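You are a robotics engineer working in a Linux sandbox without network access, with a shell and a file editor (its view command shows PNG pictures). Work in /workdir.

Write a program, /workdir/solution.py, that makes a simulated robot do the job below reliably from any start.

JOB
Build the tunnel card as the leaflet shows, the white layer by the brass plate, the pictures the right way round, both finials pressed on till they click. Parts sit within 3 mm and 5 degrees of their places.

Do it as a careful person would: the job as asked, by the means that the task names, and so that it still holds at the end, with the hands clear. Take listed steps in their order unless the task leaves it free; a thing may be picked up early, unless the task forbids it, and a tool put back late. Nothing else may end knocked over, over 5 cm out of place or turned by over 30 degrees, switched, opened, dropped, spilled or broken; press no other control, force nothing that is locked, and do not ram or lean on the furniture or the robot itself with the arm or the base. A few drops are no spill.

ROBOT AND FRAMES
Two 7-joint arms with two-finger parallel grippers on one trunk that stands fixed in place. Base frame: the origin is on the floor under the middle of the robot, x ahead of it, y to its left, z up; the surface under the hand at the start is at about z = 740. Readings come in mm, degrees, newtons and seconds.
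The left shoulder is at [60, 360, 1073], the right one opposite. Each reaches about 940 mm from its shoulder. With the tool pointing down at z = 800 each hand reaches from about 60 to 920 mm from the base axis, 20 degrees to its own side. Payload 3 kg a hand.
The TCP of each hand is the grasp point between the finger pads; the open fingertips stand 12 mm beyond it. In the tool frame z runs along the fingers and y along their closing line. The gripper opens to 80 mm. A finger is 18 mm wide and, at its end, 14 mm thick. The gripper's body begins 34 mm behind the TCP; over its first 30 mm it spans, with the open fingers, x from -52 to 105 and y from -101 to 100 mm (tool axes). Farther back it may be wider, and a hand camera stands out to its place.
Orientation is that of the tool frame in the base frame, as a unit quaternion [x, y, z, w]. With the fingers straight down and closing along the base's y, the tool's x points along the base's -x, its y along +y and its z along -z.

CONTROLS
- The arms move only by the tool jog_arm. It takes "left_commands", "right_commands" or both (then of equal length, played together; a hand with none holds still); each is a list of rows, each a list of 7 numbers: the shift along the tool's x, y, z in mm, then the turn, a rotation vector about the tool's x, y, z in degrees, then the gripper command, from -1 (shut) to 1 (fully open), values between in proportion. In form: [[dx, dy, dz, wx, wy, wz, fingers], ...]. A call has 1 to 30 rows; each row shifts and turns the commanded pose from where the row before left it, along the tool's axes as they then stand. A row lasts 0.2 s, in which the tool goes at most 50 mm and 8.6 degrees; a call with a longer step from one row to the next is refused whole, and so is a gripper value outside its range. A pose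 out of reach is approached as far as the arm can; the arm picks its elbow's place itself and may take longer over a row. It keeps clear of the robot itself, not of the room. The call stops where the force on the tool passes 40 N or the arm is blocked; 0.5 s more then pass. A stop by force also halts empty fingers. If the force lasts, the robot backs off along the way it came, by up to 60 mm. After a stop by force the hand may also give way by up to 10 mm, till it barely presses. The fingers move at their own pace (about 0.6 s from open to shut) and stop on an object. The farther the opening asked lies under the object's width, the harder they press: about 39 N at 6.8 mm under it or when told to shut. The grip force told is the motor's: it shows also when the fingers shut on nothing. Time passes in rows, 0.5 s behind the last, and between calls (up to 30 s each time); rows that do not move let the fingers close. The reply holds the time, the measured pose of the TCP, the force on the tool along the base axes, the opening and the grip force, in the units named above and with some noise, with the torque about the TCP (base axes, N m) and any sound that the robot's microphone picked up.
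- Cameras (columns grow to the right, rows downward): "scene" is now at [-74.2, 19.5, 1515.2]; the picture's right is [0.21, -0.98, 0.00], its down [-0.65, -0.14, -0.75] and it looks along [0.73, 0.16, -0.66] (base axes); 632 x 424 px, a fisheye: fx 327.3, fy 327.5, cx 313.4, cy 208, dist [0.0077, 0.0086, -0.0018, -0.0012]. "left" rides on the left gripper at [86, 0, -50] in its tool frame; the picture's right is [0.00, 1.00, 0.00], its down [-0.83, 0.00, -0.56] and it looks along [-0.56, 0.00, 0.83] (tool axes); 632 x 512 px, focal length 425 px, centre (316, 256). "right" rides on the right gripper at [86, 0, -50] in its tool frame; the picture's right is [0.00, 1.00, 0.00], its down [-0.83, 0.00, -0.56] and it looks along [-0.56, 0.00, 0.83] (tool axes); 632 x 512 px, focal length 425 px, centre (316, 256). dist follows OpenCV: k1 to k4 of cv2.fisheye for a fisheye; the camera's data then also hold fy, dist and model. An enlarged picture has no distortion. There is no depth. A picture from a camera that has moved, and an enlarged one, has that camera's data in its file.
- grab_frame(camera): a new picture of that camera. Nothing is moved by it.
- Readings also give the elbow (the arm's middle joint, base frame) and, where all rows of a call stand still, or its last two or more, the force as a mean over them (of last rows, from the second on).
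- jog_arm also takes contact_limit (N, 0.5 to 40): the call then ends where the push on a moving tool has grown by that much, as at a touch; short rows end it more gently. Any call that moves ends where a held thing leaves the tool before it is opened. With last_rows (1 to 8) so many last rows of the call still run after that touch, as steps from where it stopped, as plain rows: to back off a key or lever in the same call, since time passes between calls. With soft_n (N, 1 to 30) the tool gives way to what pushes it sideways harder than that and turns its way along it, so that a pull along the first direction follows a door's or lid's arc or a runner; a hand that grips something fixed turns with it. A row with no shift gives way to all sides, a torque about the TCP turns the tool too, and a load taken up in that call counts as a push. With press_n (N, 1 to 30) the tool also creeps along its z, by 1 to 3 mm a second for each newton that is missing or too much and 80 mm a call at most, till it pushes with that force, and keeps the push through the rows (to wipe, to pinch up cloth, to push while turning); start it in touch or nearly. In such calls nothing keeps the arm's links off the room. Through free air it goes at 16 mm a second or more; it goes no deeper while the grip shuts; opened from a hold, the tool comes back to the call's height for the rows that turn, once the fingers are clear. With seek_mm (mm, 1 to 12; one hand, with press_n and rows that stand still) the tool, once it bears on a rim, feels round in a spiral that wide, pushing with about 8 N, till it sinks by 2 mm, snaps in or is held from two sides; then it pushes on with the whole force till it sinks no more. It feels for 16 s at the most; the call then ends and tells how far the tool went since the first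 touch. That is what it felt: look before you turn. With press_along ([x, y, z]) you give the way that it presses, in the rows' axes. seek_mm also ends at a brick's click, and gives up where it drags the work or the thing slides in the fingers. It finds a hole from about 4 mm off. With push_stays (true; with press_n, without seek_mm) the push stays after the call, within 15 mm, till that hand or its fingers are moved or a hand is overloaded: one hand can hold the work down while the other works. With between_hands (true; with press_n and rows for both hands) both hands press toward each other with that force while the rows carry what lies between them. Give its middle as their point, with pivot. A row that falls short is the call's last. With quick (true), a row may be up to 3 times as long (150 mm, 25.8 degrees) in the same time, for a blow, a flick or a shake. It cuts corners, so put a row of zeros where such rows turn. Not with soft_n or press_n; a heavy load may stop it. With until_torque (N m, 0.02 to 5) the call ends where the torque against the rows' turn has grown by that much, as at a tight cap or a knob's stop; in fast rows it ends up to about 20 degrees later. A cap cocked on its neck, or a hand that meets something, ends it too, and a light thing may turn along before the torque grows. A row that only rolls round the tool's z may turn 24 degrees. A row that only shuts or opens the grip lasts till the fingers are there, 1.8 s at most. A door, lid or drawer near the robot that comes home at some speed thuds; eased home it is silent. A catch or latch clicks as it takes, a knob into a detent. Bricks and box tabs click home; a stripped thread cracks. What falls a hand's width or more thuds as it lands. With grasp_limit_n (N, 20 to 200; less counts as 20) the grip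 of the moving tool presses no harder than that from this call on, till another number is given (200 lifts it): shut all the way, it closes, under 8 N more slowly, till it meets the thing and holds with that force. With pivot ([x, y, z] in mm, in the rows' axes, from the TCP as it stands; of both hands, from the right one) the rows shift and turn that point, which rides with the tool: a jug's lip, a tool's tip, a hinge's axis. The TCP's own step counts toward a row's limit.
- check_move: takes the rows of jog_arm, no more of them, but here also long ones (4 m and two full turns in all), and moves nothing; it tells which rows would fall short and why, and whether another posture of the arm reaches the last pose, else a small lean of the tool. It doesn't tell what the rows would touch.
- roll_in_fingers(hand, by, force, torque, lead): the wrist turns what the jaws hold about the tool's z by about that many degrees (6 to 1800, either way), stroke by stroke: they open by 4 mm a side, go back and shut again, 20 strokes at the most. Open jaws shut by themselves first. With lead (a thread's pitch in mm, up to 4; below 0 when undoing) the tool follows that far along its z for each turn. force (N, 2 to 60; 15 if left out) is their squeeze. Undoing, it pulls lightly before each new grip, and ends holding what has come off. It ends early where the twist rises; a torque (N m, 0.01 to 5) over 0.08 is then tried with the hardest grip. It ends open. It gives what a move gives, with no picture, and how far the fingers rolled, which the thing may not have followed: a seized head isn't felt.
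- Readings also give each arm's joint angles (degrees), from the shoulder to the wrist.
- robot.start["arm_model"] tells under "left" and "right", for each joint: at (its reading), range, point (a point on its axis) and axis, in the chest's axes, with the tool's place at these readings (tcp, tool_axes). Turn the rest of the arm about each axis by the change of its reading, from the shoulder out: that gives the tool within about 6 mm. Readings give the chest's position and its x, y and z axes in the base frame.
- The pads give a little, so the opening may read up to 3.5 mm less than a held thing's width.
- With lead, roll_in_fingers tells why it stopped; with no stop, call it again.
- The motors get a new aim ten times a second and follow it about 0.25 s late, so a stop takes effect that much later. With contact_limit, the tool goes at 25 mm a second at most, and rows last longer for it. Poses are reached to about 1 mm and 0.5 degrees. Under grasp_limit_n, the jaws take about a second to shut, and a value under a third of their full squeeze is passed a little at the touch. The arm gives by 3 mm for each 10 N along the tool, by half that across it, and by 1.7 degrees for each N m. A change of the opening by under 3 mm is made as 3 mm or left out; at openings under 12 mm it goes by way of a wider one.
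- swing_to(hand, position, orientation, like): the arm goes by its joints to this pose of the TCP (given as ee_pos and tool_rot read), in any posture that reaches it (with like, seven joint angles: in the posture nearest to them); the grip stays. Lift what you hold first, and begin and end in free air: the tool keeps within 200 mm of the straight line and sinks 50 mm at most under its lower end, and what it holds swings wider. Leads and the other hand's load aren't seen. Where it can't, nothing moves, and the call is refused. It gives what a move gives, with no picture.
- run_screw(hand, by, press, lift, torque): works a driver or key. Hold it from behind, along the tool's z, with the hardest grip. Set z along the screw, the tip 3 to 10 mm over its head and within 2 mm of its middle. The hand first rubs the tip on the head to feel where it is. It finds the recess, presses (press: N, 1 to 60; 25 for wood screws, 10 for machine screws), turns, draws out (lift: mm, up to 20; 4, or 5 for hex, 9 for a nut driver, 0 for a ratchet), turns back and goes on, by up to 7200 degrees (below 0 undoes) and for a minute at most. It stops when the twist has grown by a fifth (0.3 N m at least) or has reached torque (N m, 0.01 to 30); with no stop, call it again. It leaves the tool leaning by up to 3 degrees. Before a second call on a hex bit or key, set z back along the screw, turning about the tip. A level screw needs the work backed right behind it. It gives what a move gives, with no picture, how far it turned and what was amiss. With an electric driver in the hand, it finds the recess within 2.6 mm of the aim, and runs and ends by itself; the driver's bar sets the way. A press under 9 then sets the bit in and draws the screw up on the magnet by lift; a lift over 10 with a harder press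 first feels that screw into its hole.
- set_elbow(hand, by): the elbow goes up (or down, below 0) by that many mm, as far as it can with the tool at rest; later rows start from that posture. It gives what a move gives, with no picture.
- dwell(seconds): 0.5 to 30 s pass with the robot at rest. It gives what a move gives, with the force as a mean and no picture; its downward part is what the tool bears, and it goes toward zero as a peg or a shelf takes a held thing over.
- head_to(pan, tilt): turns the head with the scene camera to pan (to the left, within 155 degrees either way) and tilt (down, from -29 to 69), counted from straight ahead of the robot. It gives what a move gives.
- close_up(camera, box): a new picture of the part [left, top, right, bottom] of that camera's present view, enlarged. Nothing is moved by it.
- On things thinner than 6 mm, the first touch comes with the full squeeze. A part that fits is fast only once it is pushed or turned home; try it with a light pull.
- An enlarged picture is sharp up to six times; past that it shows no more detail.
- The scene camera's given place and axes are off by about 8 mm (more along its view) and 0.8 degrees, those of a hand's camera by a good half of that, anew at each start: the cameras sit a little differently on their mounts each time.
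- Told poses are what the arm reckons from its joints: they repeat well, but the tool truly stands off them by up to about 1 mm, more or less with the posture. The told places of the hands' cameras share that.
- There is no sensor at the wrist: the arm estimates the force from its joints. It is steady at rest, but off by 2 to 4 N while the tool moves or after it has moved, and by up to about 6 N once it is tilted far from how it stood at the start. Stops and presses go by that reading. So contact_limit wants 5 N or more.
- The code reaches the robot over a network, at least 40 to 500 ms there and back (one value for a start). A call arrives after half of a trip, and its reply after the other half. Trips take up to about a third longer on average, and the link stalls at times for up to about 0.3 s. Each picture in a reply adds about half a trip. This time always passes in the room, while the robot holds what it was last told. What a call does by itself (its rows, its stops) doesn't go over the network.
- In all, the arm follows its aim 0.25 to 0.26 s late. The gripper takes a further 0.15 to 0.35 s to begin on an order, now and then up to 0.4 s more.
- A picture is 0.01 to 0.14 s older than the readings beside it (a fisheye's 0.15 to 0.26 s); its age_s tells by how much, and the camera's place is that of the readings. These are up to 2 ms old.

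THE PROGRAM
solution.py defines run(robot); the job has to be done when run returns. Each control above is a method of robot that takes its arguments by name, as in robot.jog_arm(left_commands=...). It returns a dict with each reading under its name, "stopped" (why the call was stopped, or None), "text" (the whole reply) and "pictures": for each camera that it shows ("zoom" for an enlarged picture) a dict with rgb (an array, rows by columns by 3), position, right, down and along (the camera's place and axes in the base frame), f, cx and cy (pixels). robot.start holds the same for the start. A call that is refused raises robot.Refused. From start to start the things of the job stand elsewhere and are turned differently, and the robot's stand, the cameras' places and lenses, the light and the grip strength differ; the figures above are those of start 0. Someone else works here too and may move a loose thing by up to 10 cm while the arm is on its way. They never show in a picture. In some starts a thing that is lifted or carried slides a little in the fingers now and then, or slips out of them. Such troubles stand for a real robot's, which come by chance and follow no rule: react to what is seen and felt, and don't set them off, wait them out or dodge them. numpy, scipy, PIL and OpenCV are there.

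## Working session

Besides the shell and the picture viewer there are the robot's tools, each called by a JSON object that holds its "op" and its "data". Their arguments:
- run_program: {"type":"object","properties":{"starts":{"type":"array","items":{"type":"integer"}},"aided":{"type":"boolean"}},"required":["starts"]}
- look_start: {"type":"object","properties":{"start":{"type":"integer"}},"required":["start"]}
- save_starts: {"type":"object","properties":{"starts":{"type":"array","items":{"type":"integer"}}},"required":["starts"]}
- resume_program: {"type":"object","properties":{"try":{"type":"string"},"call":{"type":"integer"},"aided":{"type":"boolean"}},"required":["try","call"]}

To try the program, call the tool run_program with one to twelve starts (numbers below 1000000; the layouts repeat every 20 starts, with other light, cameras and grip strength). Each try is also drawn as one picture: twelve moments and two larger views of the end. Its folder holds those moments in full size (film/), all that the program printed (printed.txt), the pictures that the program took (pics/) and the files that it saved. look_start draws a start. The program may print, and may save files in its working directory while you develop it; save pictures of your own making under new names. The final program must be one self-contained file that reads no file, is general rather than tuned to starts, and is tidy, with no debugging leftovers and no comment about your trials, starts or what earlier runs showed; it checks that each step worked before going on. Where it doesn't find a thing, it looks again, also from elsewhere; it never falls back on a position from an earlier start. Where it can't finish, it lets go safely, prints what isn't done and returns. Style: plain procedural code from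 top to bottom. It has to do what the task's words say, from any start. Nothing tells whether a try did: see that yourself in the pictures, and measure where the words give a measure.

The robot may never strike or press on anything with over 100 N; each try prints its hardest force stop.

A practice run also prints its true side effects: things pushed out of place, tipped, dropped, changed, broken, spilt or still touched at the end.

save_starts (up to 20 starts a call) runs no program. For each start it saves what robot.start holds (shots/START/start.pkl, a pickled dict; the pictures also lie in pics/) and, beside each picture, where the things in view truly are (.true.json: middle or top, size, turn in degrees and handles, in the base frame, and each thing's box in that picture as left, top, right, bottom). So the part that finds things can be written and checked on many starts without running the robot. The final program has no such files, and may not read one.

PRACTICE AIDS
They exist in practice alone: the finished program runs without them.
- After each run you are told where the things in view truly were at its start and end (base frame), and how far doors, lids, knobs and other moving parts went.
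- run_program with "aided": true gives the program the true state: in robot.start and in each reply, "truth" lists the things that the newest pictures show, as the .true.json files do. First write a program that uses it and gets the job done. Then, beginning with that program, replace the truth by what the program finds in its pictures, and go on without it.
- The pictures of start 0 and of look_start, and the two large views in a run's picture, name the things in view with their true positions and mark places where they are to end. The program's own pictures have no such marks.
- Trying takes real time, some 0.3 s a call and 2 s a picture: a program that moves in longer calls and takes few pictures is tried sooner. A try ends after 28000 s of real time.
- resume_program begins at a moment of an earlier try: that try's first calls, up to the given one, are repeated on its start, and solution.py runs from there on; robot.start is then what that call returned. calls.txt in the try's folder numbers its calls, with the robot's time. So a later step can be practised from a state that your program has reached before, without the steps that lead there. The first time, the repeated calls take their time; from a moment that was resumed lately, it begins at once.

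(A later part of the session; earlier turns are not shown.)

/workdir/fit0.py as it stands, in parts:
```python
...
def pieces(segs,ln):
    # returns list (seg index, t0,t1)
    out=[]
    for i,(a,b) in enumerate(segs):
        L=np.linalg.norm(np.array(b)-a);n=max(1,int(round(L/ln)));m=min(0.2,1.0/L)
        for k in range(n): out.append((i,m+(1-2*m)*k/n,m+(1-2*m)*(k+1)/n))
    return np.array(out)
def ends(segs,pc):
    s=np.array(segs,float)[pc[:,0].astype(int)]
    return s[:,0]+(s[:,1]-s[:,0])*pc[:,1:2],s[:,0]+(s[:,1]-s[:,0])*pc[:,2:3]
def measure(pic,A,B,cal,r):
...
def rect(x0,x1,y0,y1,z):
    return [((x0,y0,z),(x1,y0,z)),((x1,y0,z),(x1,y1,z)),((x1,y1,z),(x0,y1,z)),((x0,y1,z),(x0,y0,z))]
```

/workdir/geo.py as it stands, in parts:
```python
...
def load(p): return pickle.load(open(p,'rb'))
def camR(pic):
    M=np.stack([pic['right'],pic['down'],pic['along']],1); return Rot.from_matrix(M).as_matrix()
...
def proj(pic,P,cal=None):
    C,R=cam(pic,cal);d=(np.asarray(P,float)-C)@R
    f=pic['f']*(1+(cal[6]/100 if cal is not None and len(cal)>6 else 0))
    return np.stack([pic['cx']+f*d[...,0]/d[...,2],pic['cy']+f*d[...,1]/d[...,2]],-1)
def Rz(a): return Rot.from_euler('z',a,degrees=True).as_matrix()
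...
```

View /workdir/v/a.png

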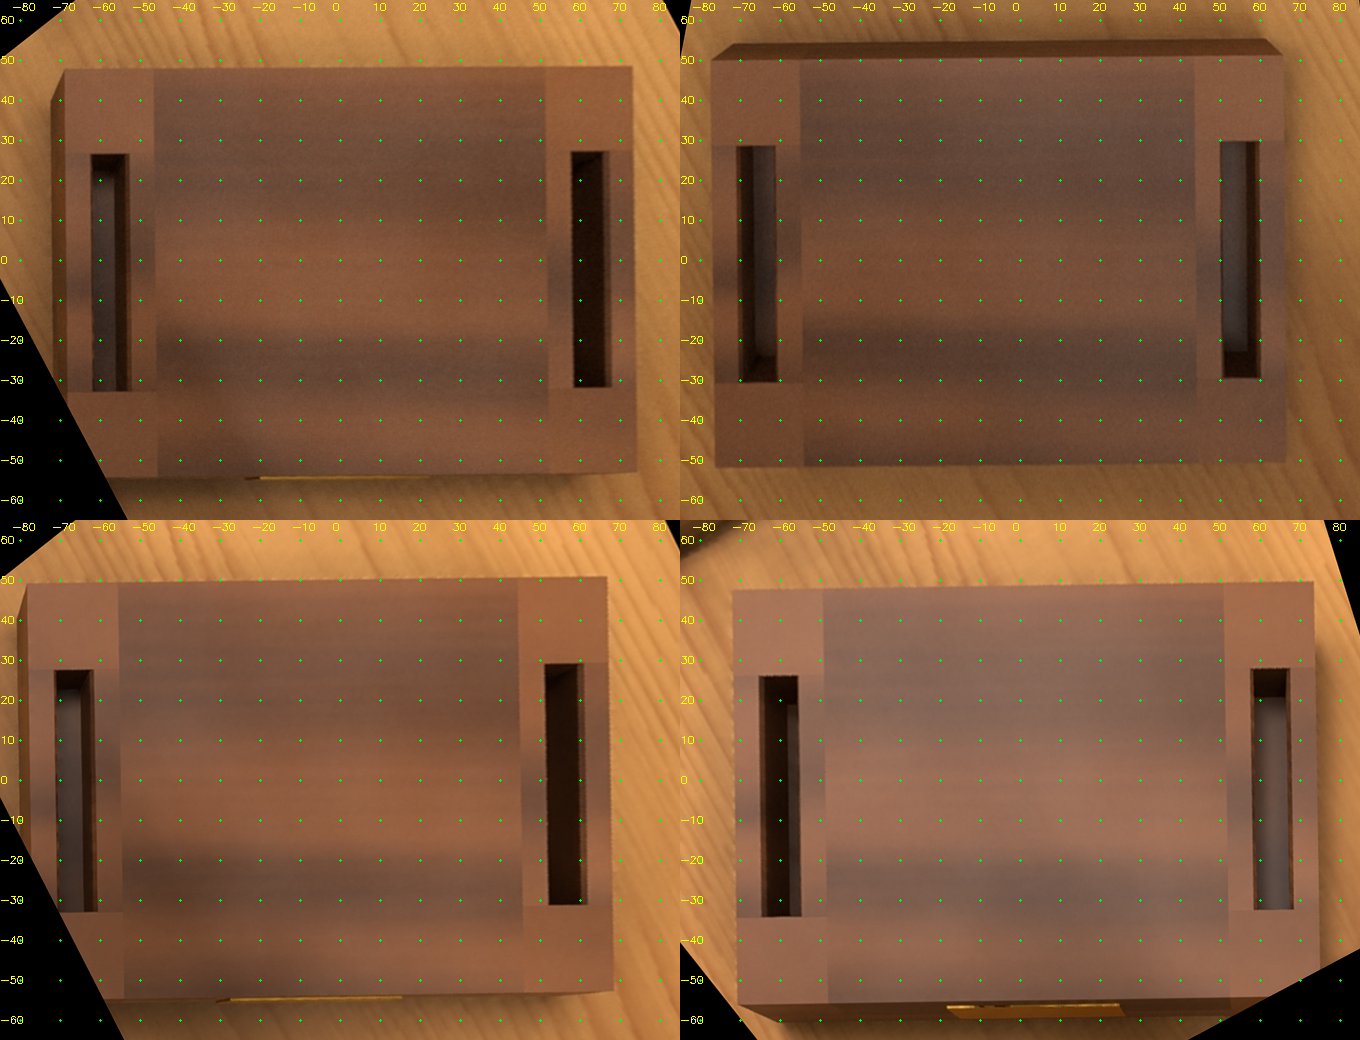

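```bash
cd /workdir; cat > t1.py <<'E'
from fit0 import *
np.set_printoptions(precision=2,suppress=True,linewidth=200)
R='/workdir/runs/005_start0/'
def plinth(d):
    W,D,x0,x1,y1=d
    return rect(-W/2,W/2,-D/2,D/2,0)+rect(x0,x1,-y1,y1,0)+rect(-x1,-x0,-y1,y1,0)
d0=np.array([146,104,57,67,30.5])
pc=pieces(plinth(d0),8)
def world(p,d):
    A,B=ends(plinth(d),pc);M=Rz(p[3]);return A@M.T+p[:3],B@M.T+p[:3]
names=[f'pL{i}z' for i in (0,1,2,3,4)]+[f'pR{i}z' for i in (0,1,4,5)]
pics=[load(R+n+'.pkl') for n in names]
p0=np.array([680,22,760,-28.])
meas=[]
for n,pic in zip(names,pics):
    A,B=world(p0,d0)
    # coarse shift search
    best=None
    for dx in range(-8,9,1):
        for dy in range(-8,9,1):
            q,nn,g,ok=measure(pic,A[::3]+[dx,dy,0],B[::3]+[dx,dy,0],None,3)
            s=(g*ok).sum()
            if best is None or s>best[0]:best=(s,dx,dy)
    p=p0+[best[1],best[2],0,0];cal=np.zeros(6)
    for r in (5,4,3,2,2):
        A,B=world(p,d0);q,nn,g,ok=measure(pic,A,B,cal,r);M=(A+B)/2
        f=lambda c:np.r_[((proj(pic,M,c)-q)*nn).sum(1)[ok],c*0.01]
        o=least_squares(f,cal,loss='cauchy',f_scale=0.5);cal=o.x
    print(n,best[1:],cal,np.median(abs(o.fun)),ok.sum())
    meas.append((q,nn,ok))
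def res(x,usef):
    A,B=world(x[:4],np.r_[146,x[4:8]]);M=(A+B)/2;o=[]
    for k,(n,pic,(q,nn,ok)) in enumerate(zip(names,pics,meas)):
        c=x[8:15].copy() if 'L' in n else x[15:22].copy()
        c[6]*=usef
        e=x[22+6*k:28+6*k]
        o.append(((proj(pic,M,c+np.r_[e,0])-q)*nn).sum(1)[ok]/0.3);o.append(e/[.3,.3,.3,.05,.05,.05])
    o.append(x[8:22]/np.tile([4,4,4,.5,.5,.5,1],2))
    return np.concatenate(o)
for usef in (0,1):
    x=np.r_[p0,d0[1:],np.zeros(14+6*len(pics))]
    x=least_squares(res,x,args=(usef,)).x
    o=least_squares(res,x,args=(usef,),loss='soft_l1');x=o.x
    print(o.cost,np.median(abs(o.fun))*.3);print(x[:4],x[4:8]);print(x[8:15]);print(x[15:22]);print(x[22:].reshape(-1,6))
E
python3 t1.py
```

```text
pL0z (-1, -3) [-4.09  0.42 -1.72  0.11  0.92  0.5 ] 0.12286676366290103 78
pL1z (-5, -2) [ 1.07 -1.26  0.14 -0.37 -0.39  0.45] 0.1226592501367843 79
pL2z (-7, 3) [ 1.91 -9.65 -0.21 -2.13 -0.58  0.5 ] 0.1770970418672706 76
pL3z (-4, 6) [-7.85 -8.39 -1.2  -1.92  1.71  1.18] 0.18288314978094572 70
pL4z (4, 5) [ 2.35 -1.17  2.91 -0.28 -0.62  0.34] 0.12371259142154394 57
pR0z (-5, 0) [ 5.37 -3.46 -0.14 -0.76 -1.26  0.66] 0.25722051529081097 88
pR1z (-2, -3) [ 2.87  2.37 -1.28  0.43 -0.68  0.65] 0.2694532761072842 98
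pR4z (0, -3) [ 0.22  1.79 -1.14  0.27 -0.13  0.82] 0.195934535380548 95
pR5z (-5, -2) [ 0.02 -1.43 -0.06 -0.49 -0.14  0.81] 0.21175649409654312 76
706.8211569353793 0.2182100208613812
[676.92  21.84 760.49 -27.98] [103.75  57.01  66.73  30.14]
[ 1.85 -2.79 -0.74 -0.53  0.04  0.52  0.  ]
[ 3.64  2.01  0.72 -0.14 -0.33  0.7   0.  ]
[[-2.02  0.56 -1.76  0.42  0.67 -0.02]
 [-0.16  0.25  0.18  0.   -0.04 -0.01]
 [ 3.32 -3.97  0.2  -1.18 -0.28 -0.01]
 [-0.18  0.14 -1.44 -0.25  0.94  0.32]
 [ 4.24 -3.61  0.54  0.09 -0.02 -0.01]
 [ 0.54 -2.97 -0.08 -0.49 -0.72 -0.11]
 [ 0.4   1.58 -0.78  0.42 -0.11 -0.03]
 [-0.24  1.19  0.09  0.14  0.18  0.07]
 [-2.59 -0.72  0.74 -0.19  0.1   0.05]]
681.3603629267359 0.18951799814056586
[676.84  22.1  765.22 -27.92] [103.65  56.98  66.72  30.11]
[ 1.65 -1.27 -7.68 -0.67  0.09  0.45  1.11]
[ 3.79  5.62  1.68  0.   -0.27  0.62 -2.06]
[[-1.64  0.82 -1.5   0.44  0.63 -0.02]
 [-0.23  0.26  0.38  0.   -0.02 -0.01]
 [ 3.03 -3.49  0.05 -1.   -0.26 -0.  ]
 [-0.12  0.12 -1.57 -0.15  0.86  0.31]
 [ 4.26 -3.18  0.86  0.09 -0.04 -0.02]
 [ 1.44 -3.89 -0.03 -0.53 -0.93 -0.12]
 [ 0.49  0.86 -0.52  0.4  -0.19 -0.01]
 [-0.38  0.86  0.28  0.16  0.14  0.11]
 [-3.03 -0.45  0.1  -0.16  0.22  0.02]]
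```

```bash
cd /workdir; cat >> t1.py <<'E'
for n,pic in zip(names,pics): print(n,pic['position'],pic['along'],pic['right'],pic['f'],pic['cx'],pic['cy'],pic['age_s'])
print(o.message,o.nfev)
# single views: plinth pose seen with the told camera
for n,pic,(q,nn,ok) in zip(names,pics,meas):
    def f(x):
        A,B=ends(plinth([146,103.8,57,66.8,30.2]),pc);M=((A+B)/2)@(Rz(x[3])@Rot.from_rotvec([x[4],x[5],0],degrees=True).as_matrix()).T+x[:3]
        return ((proj(pic,M)-q)*nn).sum(1)[ok]
    o=least_squares(f,np.r_[p0,0,0],loss='cauchy',f_scale=0.5)
    print(n,o.x,np.median(abs(o.fun)), camR(pic).T@(o.x[:3]-p0[:3]))
E
python3 t1.py | tail -19
```

```text
pL0z [549.7  21.9 980.9] [ 0.5  -0.   -0.87] [ 0.  1. -0.] 866.6 314.0 255.0 0.109
pL1z [615.5 134.2 981.7] [ 0.25 -0.43 -0.87] [ 0.87  0.5  -0.  ] 866.6 314.0 259.1 0.084
pL2z [734.7 116.9 992.1] [-0.21 -0.37 -0.9 ] [ 0.87 -0.5   0.  ] 867.1 321.1 263.1 0.105
pL3z [ 767.9   37.7 1000.8] [-0.34 -0.06 -0.94] [ 0.17 -0.98  0.  ] 867.1 317.0 261.1 0.081
pL4z [659.2 -90.8 985. ] [ 0.06  0.48 -0.88] [-1.    0.05 -0.03] 852.9 339.1 291.1 0.103
pR0z [548.8  13.1 978.6] [ 0.5   0.02 -0.86] [0.01 1.   0.03] 863.7 302.8 254.0 0.098
pR1z [615.1 -85.5 986.4] [ 0.25  0.41 -0.88] [-0.87  0.5  -0.01] 874.1 318.1 263.2 0.096
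pR4z [ 680.5 -107.8  979.9] [-0.01  0.51 -0.86] [-1.   -0.    0.01] 863.7 321.1 262.1 0.086
pR5z [557.1 -47.6 896.9] [ 0.62  0.35 -0.71] [-0.49  0.87 -0.  ] 665.6 315.2 258.3 0.084
`ftol` termination condition is satisfied. 18
pL0z [679.79  18.9  758.87 -27.97  -0.78  -0.49] 0.1982637640090314 [-3.1  -0.74  0.89]
pL1z [675.37  20.8  760.25 -27.46   0.24   0.36] 0.1291349442260409 [-4.61 -0.99 -0.84]
pL2z [673.52  24.41 759.71 -27.23   1.94  -0.51] 0.17006001910360244 [-6.82  0.91  0.73]
pL3z [675.91  27.75 758.73 -27.53   2.42  -0.22] 0.14075510211435704 [-6.37  2.41  2.24]
pL4z [683.44  25.58 762.48 -27.42  -0.38   0.2 ] 0.11782411523769165 [-3.32  4.44 -0.27]
pR0z [674.92  22.2  760.31 -26.8    0.36   1.01] 0.1906131329023848 [ 0.16 -4.24 -2.81]
pR1z [677.84  19.06 759.2  -27.09   0.33   0.28] 0.1274389766218082 [ 0.41 -3.56 -1.05]
pR4z [679.73  18.79 759.26 -27.22   0.3   -0.15] 0.17843669937300366 [ 0.27 -3.14 -0.98]
pR5z [674.59  20.23 759.87 -27.3   -0.58  -0.11] 0.16339349371553527 [ 1.13 -4.03 -3.86]
```

```bash
cd /workdir; cat > eng.py <<'E'
import numpy as np, cv2, pickle
from scipy.spatial.transform import Rotation as Rot
from scipy.optimize import least_squares
from scipy.ndimage import maximum_filter1d, gaussian_filter1d
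np.set_printoptions(precision=2,suppress=True,linewidth=200)
def load(p): return pickle.load(open(p,'rb'))
def frame(p=(0,0,0),turn=(0,0,0)):
    T=np.eye(4);T[:3,:3]=Rot.from_rotvec(turn,degrees=True).as_matrix();T[:3,3]=p;return T
def twist(d): return frame(d[:3],d[3:6])
def untwist(T): return np.r_[T[:3,3],Rot.from_matrix(T[:3,:3]).as_rotvec(degrees=True)]
inv=np.linalg.inv
def apply(T,P): return np.asarray(P,float)@T[:3,:3].T+T[:3,3]
def told(pic):
    T=np.eye(4);T[:3,:3]=Rot.from_matrix(np.stack([pic['right'],pic['down'],pic['along']],1)).as_matrix();T[:3,3]=pic['position'];return T
def view(pic,cal=np.zeros(6)):
    return dict(rgb=pic['rgb'],im=cv2.GaussianBlur(pic['rgb'].astype(np.float32),(0,0),0.7),told=told(pic),T=told(pic)@twist(cal),f=pic['f'],c=np.array([pic['cx'],pic['cy']]))
def pixels(v,P,T=None):
    d=apply(inv(v['T'] if T is None else T),P);return v['c']+v['f']*d[...,:2]/np.maximum(d[...,2:],1)
def loop(*pts): return [(pts[i-1],pts[i]) for i in range(len(pts))]
def rect(x0,x1,y0,y1,z): return loop((x0,y0,z),(x1,y0,z),(x1,y1,z),(x0,y1,z))
def box_edges(x0,x1,y0,y1,z0,z1):
    return rect(x0,x1,y0,y1,z0)+rect(x0,x1,y0,y1,z1)+[((x,y,z0),(x,y,z1)) for x in (x0,x1) for y in (y0,y1)]
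def cut_index(edges,ln):
    out=[]
    for i,(a,b) in enumerate(edges):
        L=np.linalg.norm(np.subtract(b,a));n=max(1,round(L/ln));m=min(0.15,0.8/L);t=np.linspace(m,1-m,n+1)
        out+=[(i,t[k],t[k+1]) for k in range(n)]
    return np.array(out)
def cut(edges,ln=6,idx=None):
    if idx is None: idx=cut_index(edges,ln)
    s=np.array(edges,float)[idx[:,0].astype(int)]
    return s[:,:1]+(s[:,1:]-s[:,:1])*idx[:,1:,None]
def hidden(eye,P,solids):
    out=np.zeros(len(P),bool)
    for T,boxes in solids:
        Ti=inv(T);e=apply(Ti,eye);d=apply(Ti,P)-e;d[np.abs(d)<1e-9]=1e-9
        for b in boxes:
            t0=(np.array(b[0::2])+0.05-e)/d;t1=(np.array(b[1::2])-0.05-e)/d
            a=np.minimum(t0,t1).max(1);z=np.maximum(t0,t1).min(1)
            out|=(a<z)&(a<1)&(z>0)
    return out
def profiles(v,ends,reach):
    a,b=ends[:,0],ends[:,1];d=b-a;ln=np.linalg.norm(d,axis=1)+1e-9;n=np.stack([-d[:,1],d[:,0]],1)/ln[:,None]
    o=np.arange(-reach-1,reach+1.01,0.5);t=np.linspace(0,1,9)
    P=(a[:,None,None]+d[:,None,None]*t[:,None,None]+n[:,None,None]*o[:,None]-0.5).astype(np.float32).reshape(-1,len(o),2)
    V=cv2.remap(v['im'],P[...,0],P[...,1],cv2.INTER_LINEAR,borderMode=cv2.BORDER_REPLICATE).reshape(len(a),9,len(o),3).mean(1)
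    g=np.linalg.norm(V[:,4:]-V[:,:-4],axis=-1)
    rel=g/(V[:,2:-2].mean(-1)+25)
    return (a+b)/2,n,o[2:-2],g,rel
def visible(v,W,solids):
    e=pixels(v,W);H,Wd=v['rgb'].shape[:2]
    ok=(e>3).all((1,2))&(e<[Wd-3,H-3]).all((1,2))&(np.linalg.norm(e[:,0]-e[:,1],axis=1)>2.5)
    for k in (0,1): ok&=~hidden(v['T'][:3,3],W[:,k],solids)
    return ok
def nearest_edge(v,W,reach):
    mid,n,o,g,rel=profiles(v,pixels(v,W),reach)
    peak=np.zeros_like(g,bool);peak[:,1:-1]=(g[:,1:-1]>=g[:,:-2])&(g[:,1:-1]>g[:,2:])
    s=peak*(rel>0.035)*rel/(rel+0.15)*np.exp(-0.5*(2*o/reach)**2)
    k=np.clip(s.argmax(1),1,len(o)-2);i=np.arange(len(k));y0,y1,y2=g[i,k-1],g[i,k],g[i,k+1]
    off=o[k]+0.25*(y0-y2)/np.minimum(y0-2*y1+y2,-1e-6)
    found=s.max(1)>0;off=np.where(found,off,0)
    return mid+n*off[:,None],n,found*rel[i,k]/(rel[i,k]+0.15)
def fit(model,T0,views,sigma,others=(),search=True):
    E,boxes=model;sigma=np.array(sigma,float);x=np.zeros(6)
    pose=lambda x:T0@twist(x*sigma)
    def jac(v,M,n,x):
        p=pixels(v,apply(pose(x),M))
        return np.stack([((pixels(v,apply(pose(x+0.01*e),M))-p)*n).sum(1)/0.01 for e in np.eye(6)],1)
    def seen(v,x): return E[visible(v,apply(pose(x),E),[(pose(x),boxes),*others])]
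    if search:
        rng=np.random.default_rng(0);Js=[];Ss=[]
        for v in views:
            e=seen(v,x)
            if len(e)==0: continue
            mid,n,o,g,rel=profiles(v,pixels(v,apply(T0,e)),60)
            Js.append(jac(v,e.mean(1),n,x));Ss.append(rel/(rel+0.15))
        J=np.vstack(Js);Sc=np.vstack(Ss);spread=np.linalg.norm(J,axis=1).mean();i=np.arange(len(J))
        best=np.zeros((1,6));step=1.3
        while True:
            w=max(1,int(step*spread*0.5))
            B=gaussian_filter1d(maximum_filter1d(Sc,w,axis=1),max(w/2,.5),axis=1)
            X=np.vstack([best,best[rng.integers(len(best),size=4000)]+step*rng.normal(size=(4000,6))])
            k=np.clip(np.rint((X@J.T+60)*2).astype(int),0,len(o)-1)
            sc=B[i,k].mean(1)-0.002*(X**2).sum(1)
            best=X[np.argsort(-sc)[:40]]
            if step*spread<0.6:break
            step*=0.6
        x=best[0]
    for reach in (5,4,3,3):
        obs=[]
        for v in views:
            e=seen(v,x)
            if len(e): obs.append((v,e,*nearest_edge(v,apply(pose(x),e),reach)))
        for it in range(3):
            r=np.concatenate([((q-pixels(v,apply(pose(x),e.mean(1))))*n).sum(1) for v,e,q,n,w in obs])
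            J=np.vstack([jac(v,e.mean(1),n,x) for v,e,q,n,w in obs]);w0=np.concatenate([o[4] for o in obs])
            w=w0/(1+(r/(reach/4))**2)/0.7**2
            Hs=J.T@(J*w[:,None])+np.eye(6)
            x=x+np.linalg.solve(Hs,J.T@(w*r)-x)
    good=((w0>0)&(np.abs(r)<1.0))
    return dict(T=pose(x),good=good.mean(),n=len(r),sd=np.sqrt(np.diag(inv(Hs)))*sigma,obs=obs,d=x*sigma,med=np.median(abs(r[w0>0])))
def draw(v,model,T,others=(),s=2,im=None):
    if im is None: im=cv2.resize(v['rgb'][:,:,::-1],None,fx=s,fy=s,interpolation=cv2.INTER_CUBIC)
    W=apply(T,model[0]);W=W[visible(v,W,[(T,model[1]),*others])]
    for a,b in pixels(v,W):
        for t in (0.0,0.5,1):
            p=(a+(b-a)*t)*s-0.5
            cv2.circle(im,(int(round(p[0])),int(round(p[1]))),1 if s>1 else 0,(0,255,0),-1)
    return im
def ortho(v,T,xr,yr,s,grid=10):
    xs=np.arange(xr[0],xr[1],1/s)+.5/s;ys=np.arange(yr[1],yr[0],-1/s)-.5/s
    X,Y=np.meshgrid(xs,ys);P=apply(T,np.stack([X,Y,0*X],-1))
    uv=(pixels(v,P)-.5).astype(np.float32)
    im=cv2.remap(v['rgb'],uv[...,0],uv[...,1],cv2.INTER_CUBIC)[:,:,::-1].copy()
    if grid:
        for x in range(int(np.ceil(xr[0]/grid))*grid,int(xr[1])+1,grid):
            for y in range(int(np.ceil(yr[0]/grid))*grid,int(yr[1])+1,grid):
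                cv2.circle(im,(int((x-xr[0])*s),int((yr[1]-y)*s)),1,(0,255,0),-1)
            cv2.putText(im,str(x),(int((x-xr[0])*s)-8,10),0,0.35,(0,255,255),1)
        for y in range(int(np.ceil(yr[0]/grid))*grid,int(yr[1])+1,grid):
            cv2.putText(im,str(y),(0,int((yr[1]-y)*s)+3),0,0.35,(0,255,255),1)
    return im
E
cat > t2.py <<'E'
from eng import *
R='/workdir/runs/005_start0/'
def pl_edges(d):
    D,x0,x1,y1,H=d
    return box_edges(-73,73,-D/2,D/2,-H,0)+rect(x0,x1,-y1,y1,0)+rect(-x1,-x0,-y1,y1,0)
d0=np.array([104,57,66.8,30.2,20]);idx=cut_index(pl_edges(d0),6)
E=cut(pl_edges(d0),idx=idx);model=(E,[(-73,73,-52,52,-20,0)])
names=[f'pL{i}z' for i in (0,1,2,3,4)]+[f'pR{i}z' for i in (0,1,4,5)]
T0=frame([680,22,760],[0,0,-28]);obs=[]
for n in names:
    v=view(load(R+n+'.pkl'));o=fit(model,T0,[v],[4,4,3,.5,.5,1])
    print(n,o['d'],round(o['good'],2),o['n'],o['sd'],round(o['med'],2))
    v,e,q,nn,w=o['obs'][0];k=[np.argmin(abs(E-a).sum((1,2))) for a in e]
    obs.append((v,k,q,nn,w))
def res(x,usef):
    M=apply(T0@twist([*x[:3],0,0,x[3]]),cut(pl_edges(x[4:9]),idx=idx).mean(1));o=[]
    for j,(n,(v,k,q,nn,w)) in enumerate(zip(names,obs)):
        c=x[9:16] if 'L' in n else x[16:23];e=x[23+6*j:29+6*j]
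        v2=dict(v,f=v['f']*(1+usef*c[6]/100))
        o.append(((pixels(v2,M[k],v['told']@twist(c[:6]+e))-q)*nn).sum(1)*np.sqrt(w)/0.3);o.append(e/[.3,.3,.3,.05,.05,.05])
    o.append(x[9:23]/np.tile([4,4,4,.5,.5,.5,1],2))
    return np.concatenate(o)
for usef in (0,1):
    x=np.r_[0,0,0,0,d0,np.zeros(14+6*len(obs))]
    x=least_squares(res,x,args=(usef,)).x
    o=least_squares(res,x,args=(usef,),loss='soft_l1');x=o.x
    print(o.cost,np.median(abs(o.fun))*.3);print(x[:4],x[4:9]);print(x[9:16]);print(x[16:23]);print(x[23:].reshape(-1,6))
E
time python3 t2.py
```

```text
pL0z [ 5.69 -1.5  -5.01  0.36  0.65  0.63] 0.83 163 [0.06 0.05 0.15 0.14 0.09 0.05] 0.43
pL1z [ 0.56 -5.58 -4.57 -0.14  0.59  0.45] 0.91 163 [0.06 0.05 0.15 0.12 0.09 0.04] 0.26
pL2z [-5.53 -2.9  -5.24 -0.26 -0.05  0.55] 0.91 160 [0.07 0.05 0.13 0.11 0.17 0.06] 0.31
pL3z [-6.46  2.88 -4.95 -0.32 -0.52  0.58] 0.9 137 [0.05 0.06 0.19 0.19 0.15 0.05] 0.38
pL4z [ 2.47  7.31 -5.12  0.25 -0.03  0.53] 0.83 157 [0.06 0.07 0.14 0.11 0.16 0.07] 0.29
pR0z [-4.35 -1.86 -0.44  0.23  0.62  0.97] 0.86 154 [0.05 0.05 0.14 0.13 0.09 0.05] 0.23
pR1z [-0.57 -3.47 -0.89  0.18  0.18  0.87] 0.79 160 [0.06 0.05 0.11 0.09 0.15 0.06] 0.2
pR4z [ 1.25 -2.79 -0.9   0.16 -0.07  0.81] 0.86 147 [0.04 0.07 0.15 0.11 0.13 0.06] 0.22
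pR5z [-1.99 -3.07 -1.52 -0.07  0.29  1.  ] 0.78 163 [0.04 0.08 0.11 0.07 0.08 0.06] 0.2
395.79577873535715 0.0856402172286785
[-0.26  0.92 -0.53  0.5 ] [104.3   56.66  66.7   30.32  17.96]
[ 5.32 -3.19 -5.67 -0.33 -0.05  0.    0.  ]
[ 1.53  2.69  2.19 -0.28 -0.33  0.26 -0.  ]
[[ 0.15  0.05 -0.24 -0.07 -0.1  -0.03]
 [-0.29 -0.22  0.03 -0.08  0.08  0.03]
 [ 0.02  0.05  0.21  0.01  0.01  0.02]
 [ 0.08  0.1   0.22  0.07  0.02 -0.01]
 [-0.   -0.03 -0.28  0.04 -0.02 -0.01]
 [ 0.38  0.01  0.19 -0.07  0.    0.01]
 [-0.1   0.12 -0.11  0.02 -0.02 -0.02]
 [-0.43 -0.13 -0.25  0.05 -0.   -0.02]
 [ 0.13  0.01  0.16 -0.02  0.02  0.03]]
374.87315395883627 0.08701212117724436
[-0.25  0.9   0.14  0.49] [104.29  56.66  66.69  30.31  18.09]
[ 5.34 -2.69 -2.94 -0.28 -0.05  0.01 -1.29]
[ 1.55  3.14  2.4  -0.26 -0.34  0.26 -0.34]
[[ 0.19  0.05 -0.23 -0.07 -0.11 -0.03]
 [-0.29 -0.3   0.07 -0.1   0.07  0.04]
 [ 0.    0.06  0.21  0.01  0.01  0.02]
 [ 0.12  0.12  0.18  0.09  0.01 -0.02]
 [-0.05 -0.02 -0.36  0.04 -0.02 -0.  ]
 [ 0.44 -0.03  0.23 -0.07 -0.    0.01]
 [-0.12  0.1  -0.08  0.03 -0.02 -0.02]
 [-0.42 -0.14 -0.22  0.06  0.   -0.01]
 [ 0.12  0.08  0.08 -0.02  0.02  0.03]]
real	0m2.435s
user	0m4.082s
sys	0m0.225s
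```

```bash
cd /workdir; cat > t3.py <<'E'
from eng import *
R='/workdir/runs/005_start0/';R4='/workdir/runs/004_start0/'
cR=np.array([1.53,2.69,2.19,-0.28,-0.33,0.26]);cL=np.array([5.32,-3.19,-5.67,-0.33,-0.05,0])
T=frame([821,-132,849],[0,0,-81])
a=ortho(view(load(R+'sR3z.pkl'),cR),T@frame([0,0,0],[0,0,90]),(-55,55),(-14,14),11,5)
b=ortho(view(load(R+'sR0z.pkl'),cR),T@frame([0,0,0],[0,0,90]),(-55,55),(-14,14),11,5)
F=np.eye(4);F[:3,:3]=np.array([[0,1,0],[0,0,1],[1,0,0]]).T;F[:3,3]=[5.5,0,0]
c=ortho(view(load(R+'sR2z.pkl'),cR),T@F,(-55,55),(-40,20),11,5)
cv2.imwrite('v/a.png',np.vstack([a,b,c]))
E
python3 t3.py
```

```text
(no output)
```

View /workdir/v/a.png

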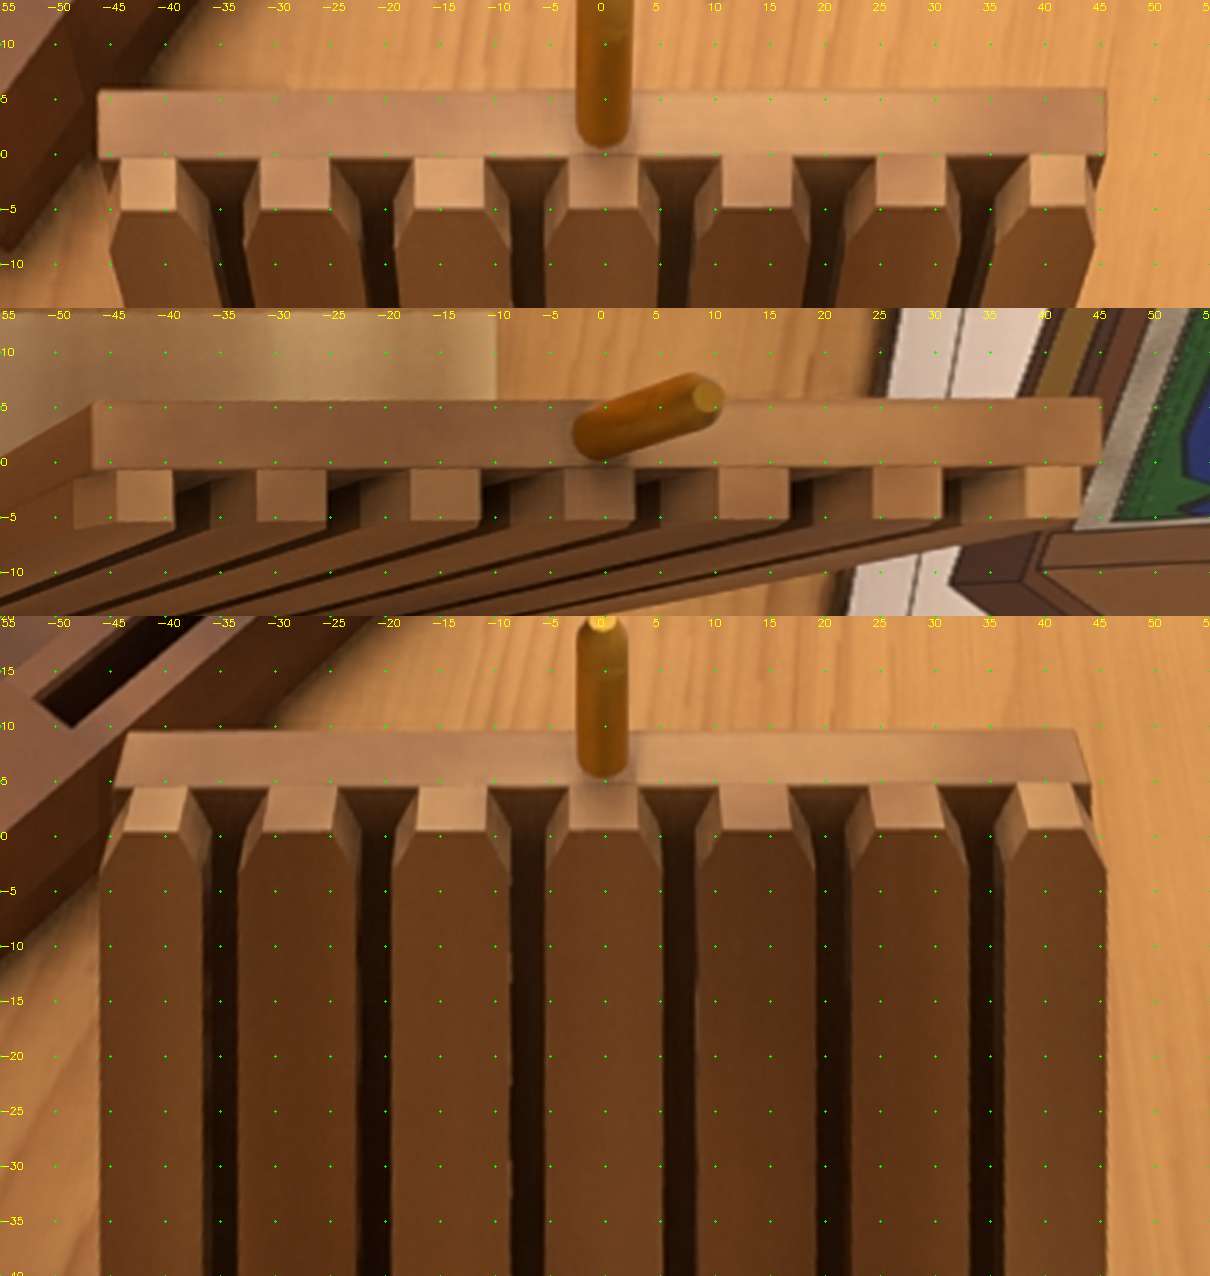

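```bash
cd /workdir; cat > t4.py <<'E'
from eng import *
R='/workdir/runs/005_start0/';R4='/workdir/runs/004_start0/'
cR=np.array([1.53,2.69,2.19,-0.28,-0.33,0.26]);cL=np.array([5.32,-3.19,-5.67,-0.33,-0.05,0])
def circle(x,y,z,r,n=8): return loop(*[(x+r*np.cos(a),y+r*np.sin(a),z) for a in np.arange(n)*2*np.pi/n])
def dims(name,edges,boxes,d0,T0,views,sig=[2,2,2,.3,.3,1],ln=5):
    d=np.array(d0,float);idx=cut_index(edges(d),ln)
    for it in range(3):
        E=cut(edges(d),idx=idx);obs=[];Ts=[]
        for v in views:
            o=fit((E,boxes(d)),T0,[v],sig);_,e,q,nn,w=o['obs'][0]
            obs.append((v,[np.argmin(abs(E-a).sum((1,2))) for a in e],q,nn,w));Ts.append(o['d'])
            if it==2:print('  ',o['d'],round(o['good'],2),o['n'])
        def res(x):
            M=apply(T0@twist(x[:6]),cut(edges(x[6:6+len(d)]),idx=idx).mean(1));o=[(x[6:6+len(d)]-d0)/2]
            for j,(v,k,q,nn,w) in enumerate(obs):
                e=x[6+len(d)+6*j:12+len(d)+6*j]
                o.append(((pixels(v,M[k],v['T']@twist(e))-q)*nn).sum(1)*np.sqrt(w)/0.3);o.append(e/[.4,.4,.4,.06,.06,.06])
            return np.concatenate(o)
        x=least_squares(res,np.r_[np.mean(Ts,0),d,np.zeros(6*len(obs))]).x
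        x=least_squares(res,x,loss='cauchy').x;d=x[6:6+len(d)]
    print(name,untwist(T0@twist(x[:6])),d)
    return T0@twist(x[:6]),d
def bar(d):
    L,a,w,D,H,hx,hr=d;E=[]
    for z in (0,-H):
        E+=loop((-L,-D,z),(-a,-D,z),(-a,-w,z),(a,-w,z),(a,-D,z),(L,-D,z),(L,D,z),(a,D,z),(a,w,z),(-a,w,z),(-a,D,z),(-L,D,z))
    return E+circle(hx,0,0,hr,6)+circle(-hx,0,0,hr,6)
def barb(d):
    L,a,w,D,H,hx,hr=d;return [(-L,L,-w,w,-H,0),(-L,-a,-D,D,-H,0),(a,L,-D,D,-H,0)]
if __name__=='__main__':
    V=[view(load(R+f'tR{i}z.pkl'),cR) for i in range(5)]+[view(load(R4+n+'.pkl'),cR) for n in ('tb_az','tb_bz')]
    T,d=dims('bar',bar,barb,[73,55,11,44,6,64,3.5],frame([683,-194,763],[0,0,-81]),V)
    a=draw(V[4],(cut(bar(d)),barb(d)),T,s=1)
    def side(d):
        D,w,p,g,c,ch,H,t=d
        E=box_edges(-5.5,w,-D,D,-H,0)
        for k in range(-3,4):
            y0=max(k*p-p/2+g/2,-D);y1=min(k*p+p/2-g/2,D)
            E+=[((w,y0+c,0),(t,y0+c,0)),((t,y0+c,0),(t,y1-c,0)),((t,y1-c,0),(w,y1-c,0))]
            for y,s in ((y0,1),(y1,-1)): E+=[((t,y,-ch),(t,y,-H)),((t,y,-ch),(t,y+s*c,0))]
        return E
    def sideb(d):
        D,w,p,g,c,ch,H,t=d
        return [(-5.5,w,-D,D,-H,0)]+[(w,t,max(k*p-p/2+g/2,-D),min(k*p+p/2-g/2,D),-H,-ch) for k in range(-3,4)]
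    V=[view(load(R+f'sR{i}z.pkl'),cR) for i in range(7)]
    T,d=dims('side',side,sideb,[46,.5,14,3.6,2,4,87,5.5],frame([833,-211,849],[0,0,-81]),V)
    b=draw(V[1],(cut(side(d),5),sideb(d)),T,s=1)
    lay=lambda d:box_edges(-d[0],d[0],-d[1],d[1],-d[2],0)
    V=[view(load(R4+n+'.pkl'),cL) for n in ('st_az','st_bz','st_cz')]
    T,d=dims('layer',lay,lambda d:[(-d[0],d[0],-d[1],d[1],-d[2],0)],[60,1.5,84],frame([668,206,833],[0,0,-88]),V)
    c=ortho(view(load(R4+'fin.pkl'),cR),frame([736,-162,756],[0,0,-81])@frame(turn=[90,0,0]),(-20,20),(-16,16),15.8,2)[:512,:632]
    c=cv2.copyMakeBorder(c,0,512-c.shape[0],0,632-c.shape[1],0)
    cv2.imwrite('v/a.png',np.hstack([a,b]))
E
python3 t4.py
```

```text
   [ 0.29  0.07  0.62 -0.02 -0.02  0.25] 0.79 189
   [ 0.74 -1.11  0.92  0.1  -0.14  0.19] 0.81 158
   [ 0.52 -0.86  1.11 -0.   -0.11  0.2 ] 0.79 145
   [-0.22 -1.68  0.76 -0.02 -0.    0.3 ] 0.87 157
   [ 0.37  0.12  0.79 -0.06 -0.02  0.24] 0.79 184
   [ 0.27  0.22  0.86  0.07 -0.03  0.26] 0.81 186
   [ 0.38 -0.66  0.37 -0.19 -0.11  0.23] 0.79 190
bar [ 682.42 -194.46  763.93   -0.09   -0.03  -80.76] [72.67 54.67 10.71 44.54  5.88 63.88  3.45]
   [-0.24  0.09  0.42 -0.19 -0.11  0.2 ] 0.91 124
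   [-0.22  0.71 -0.4  -0.03  0.    0.23] 0.97 219
   [-0.69  0.73 -0.48 -0.01  0.07  0.25] 0.97 157
   [-0.64  0.69 -0.52 -0.02  0.07  0.28] 0.96 158
   [ 0.31  0.46 -0.76 -0.13 -0.22  0.17] 0.84 160
   [ 0.04  0.05 -0.5  -0.17 -0.28  0.19] 0.89 160
   [ 0.26  0.28 -0.85 -0.19 -0.24  0.2 ] 0.82 160
side [ 833.56 -210.88  848.2    -0.19   -0.07  -80.76] [46.09  0.69 14.03  3.24  2.23  3.66 88.5   5.44]
   [-1.25 -4.45  4.86  0.72 -0.25  0.26] 0.93 108
   [ 0.47 -0.24  0.24  1.56  0.01  0.49] 0.99 80
   [-3.22 -0.44  1.87 -0.01 -0.39  0.27] 0.95 126
layer [663.66 207.03 837.22   0.42  -0.92 -87.78] [58.72  1.36 84.28]
```

View /workdir/v/a.png

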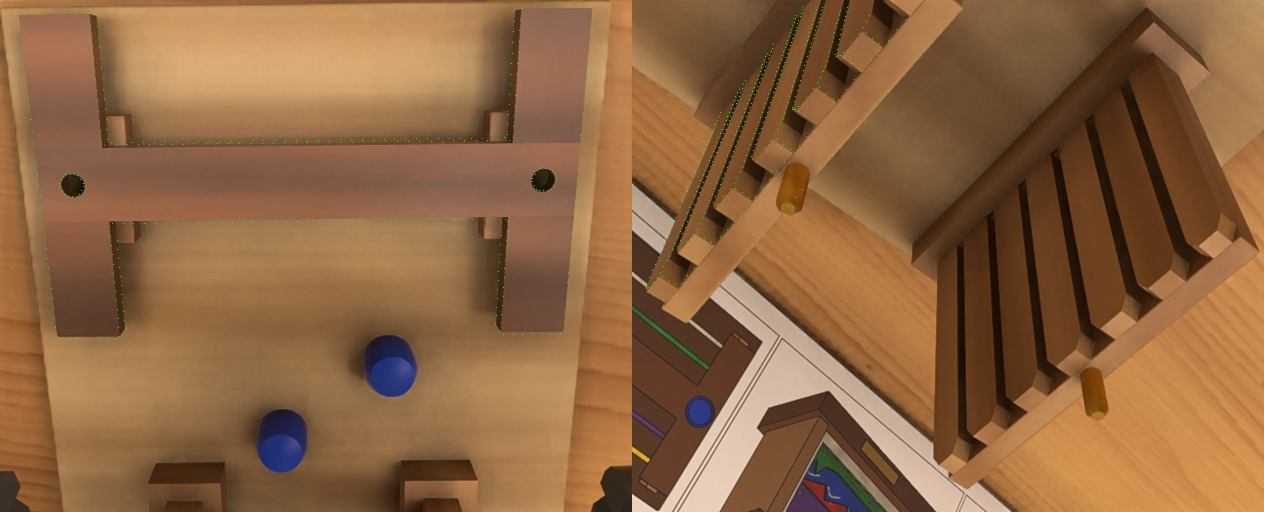

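```bash
cd /workdir; cat > t5.py <<'E'
from eng import *
R='/workdir/runs/005_start0/';R4='/workdir/runs/004_start0/'
cR=np.array([1.53,2.69,2.19,-0.28,-0.33,0.26]);cL=np.array([5.32,-3.19,-5.67,-0.33,-0.05,0])
E=cut(box_edges(-73,73,-52.1,52.1,-18,0)+rect(56.7,66.7,-30.3,30.3,0)+rect(-66.7,-56.7,-30.3,30.3,0));model=(E,[(-73,73,-52,52,-18,0)])
for n in [R4+'pl_topz',R4+'pl_frontz',R4+'pl_top',R4+'pl_front',R+'pL0',R+'pL0z',R+'pL2',R+'pL2z']:
    o=fit(model,frame([680,22,760],[0,0,-28]),[view(load(n+'.pkl'),cL)],[3,3,3,.5,.5,1]);print(n[-12:],o['d'],o['good'],o['med'])
m=(cut(box_edges(-60,60,-1.5,1.5,-84,0)),[(-60,60,-1.5,1.5,-84,0)]);ims=[]
for n in ('st_az','st_bz','st_cz'):
    v=view(load(R4+n+'.pkl'),cL);im=None
    for c in ([668,206,833],[710,208,833],[584,203,833]): im=draw(v,m,frame(c,[0,0,-88]),s=1,im=im)
    ims.append(im)
cv2.imwrite('v/a.png',np.hstack(ims))
E
python3 t5.py
```

```text
art0/pl_topz [-0.96  0.94 -0.65  0.05  0.31  0.51] 0.9915966386554622 0.1227157615446667
t0/pl_frontz [-0.19  1.49 -0.34  0.02  0.05  0.5 ] 0.925 0.12140782442986424
tart0/pl_top [-0.95  0.96 -0.89  0.01  0.27  0.52] 0.9307692307692308 0.15202989240898163
rt0/pl_front [-0.24  1.67 -0.59  0.05  0.01  0.5 ] 1.0 0.15211491973467955
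5_start0/pL0 [-0.46  1.41 -1.4   0.26 -0.08  0.53] 0.9548022598870056 0.21702056722869786
_start0/pL0z [-0.62  1.01 -0.78  0.12  0.21  0.54] 0.901840490797546 0.161316174240887
5_start0/pL2 [-0.45  1.04 -0.7  -0.33 -0.1   0.56] 1.0 0.13651853340848047
_start0/pL2z [-0.31  1.06 -0.34 -0.1   0.02  0.52] 1.0 0.061032956407558556
```

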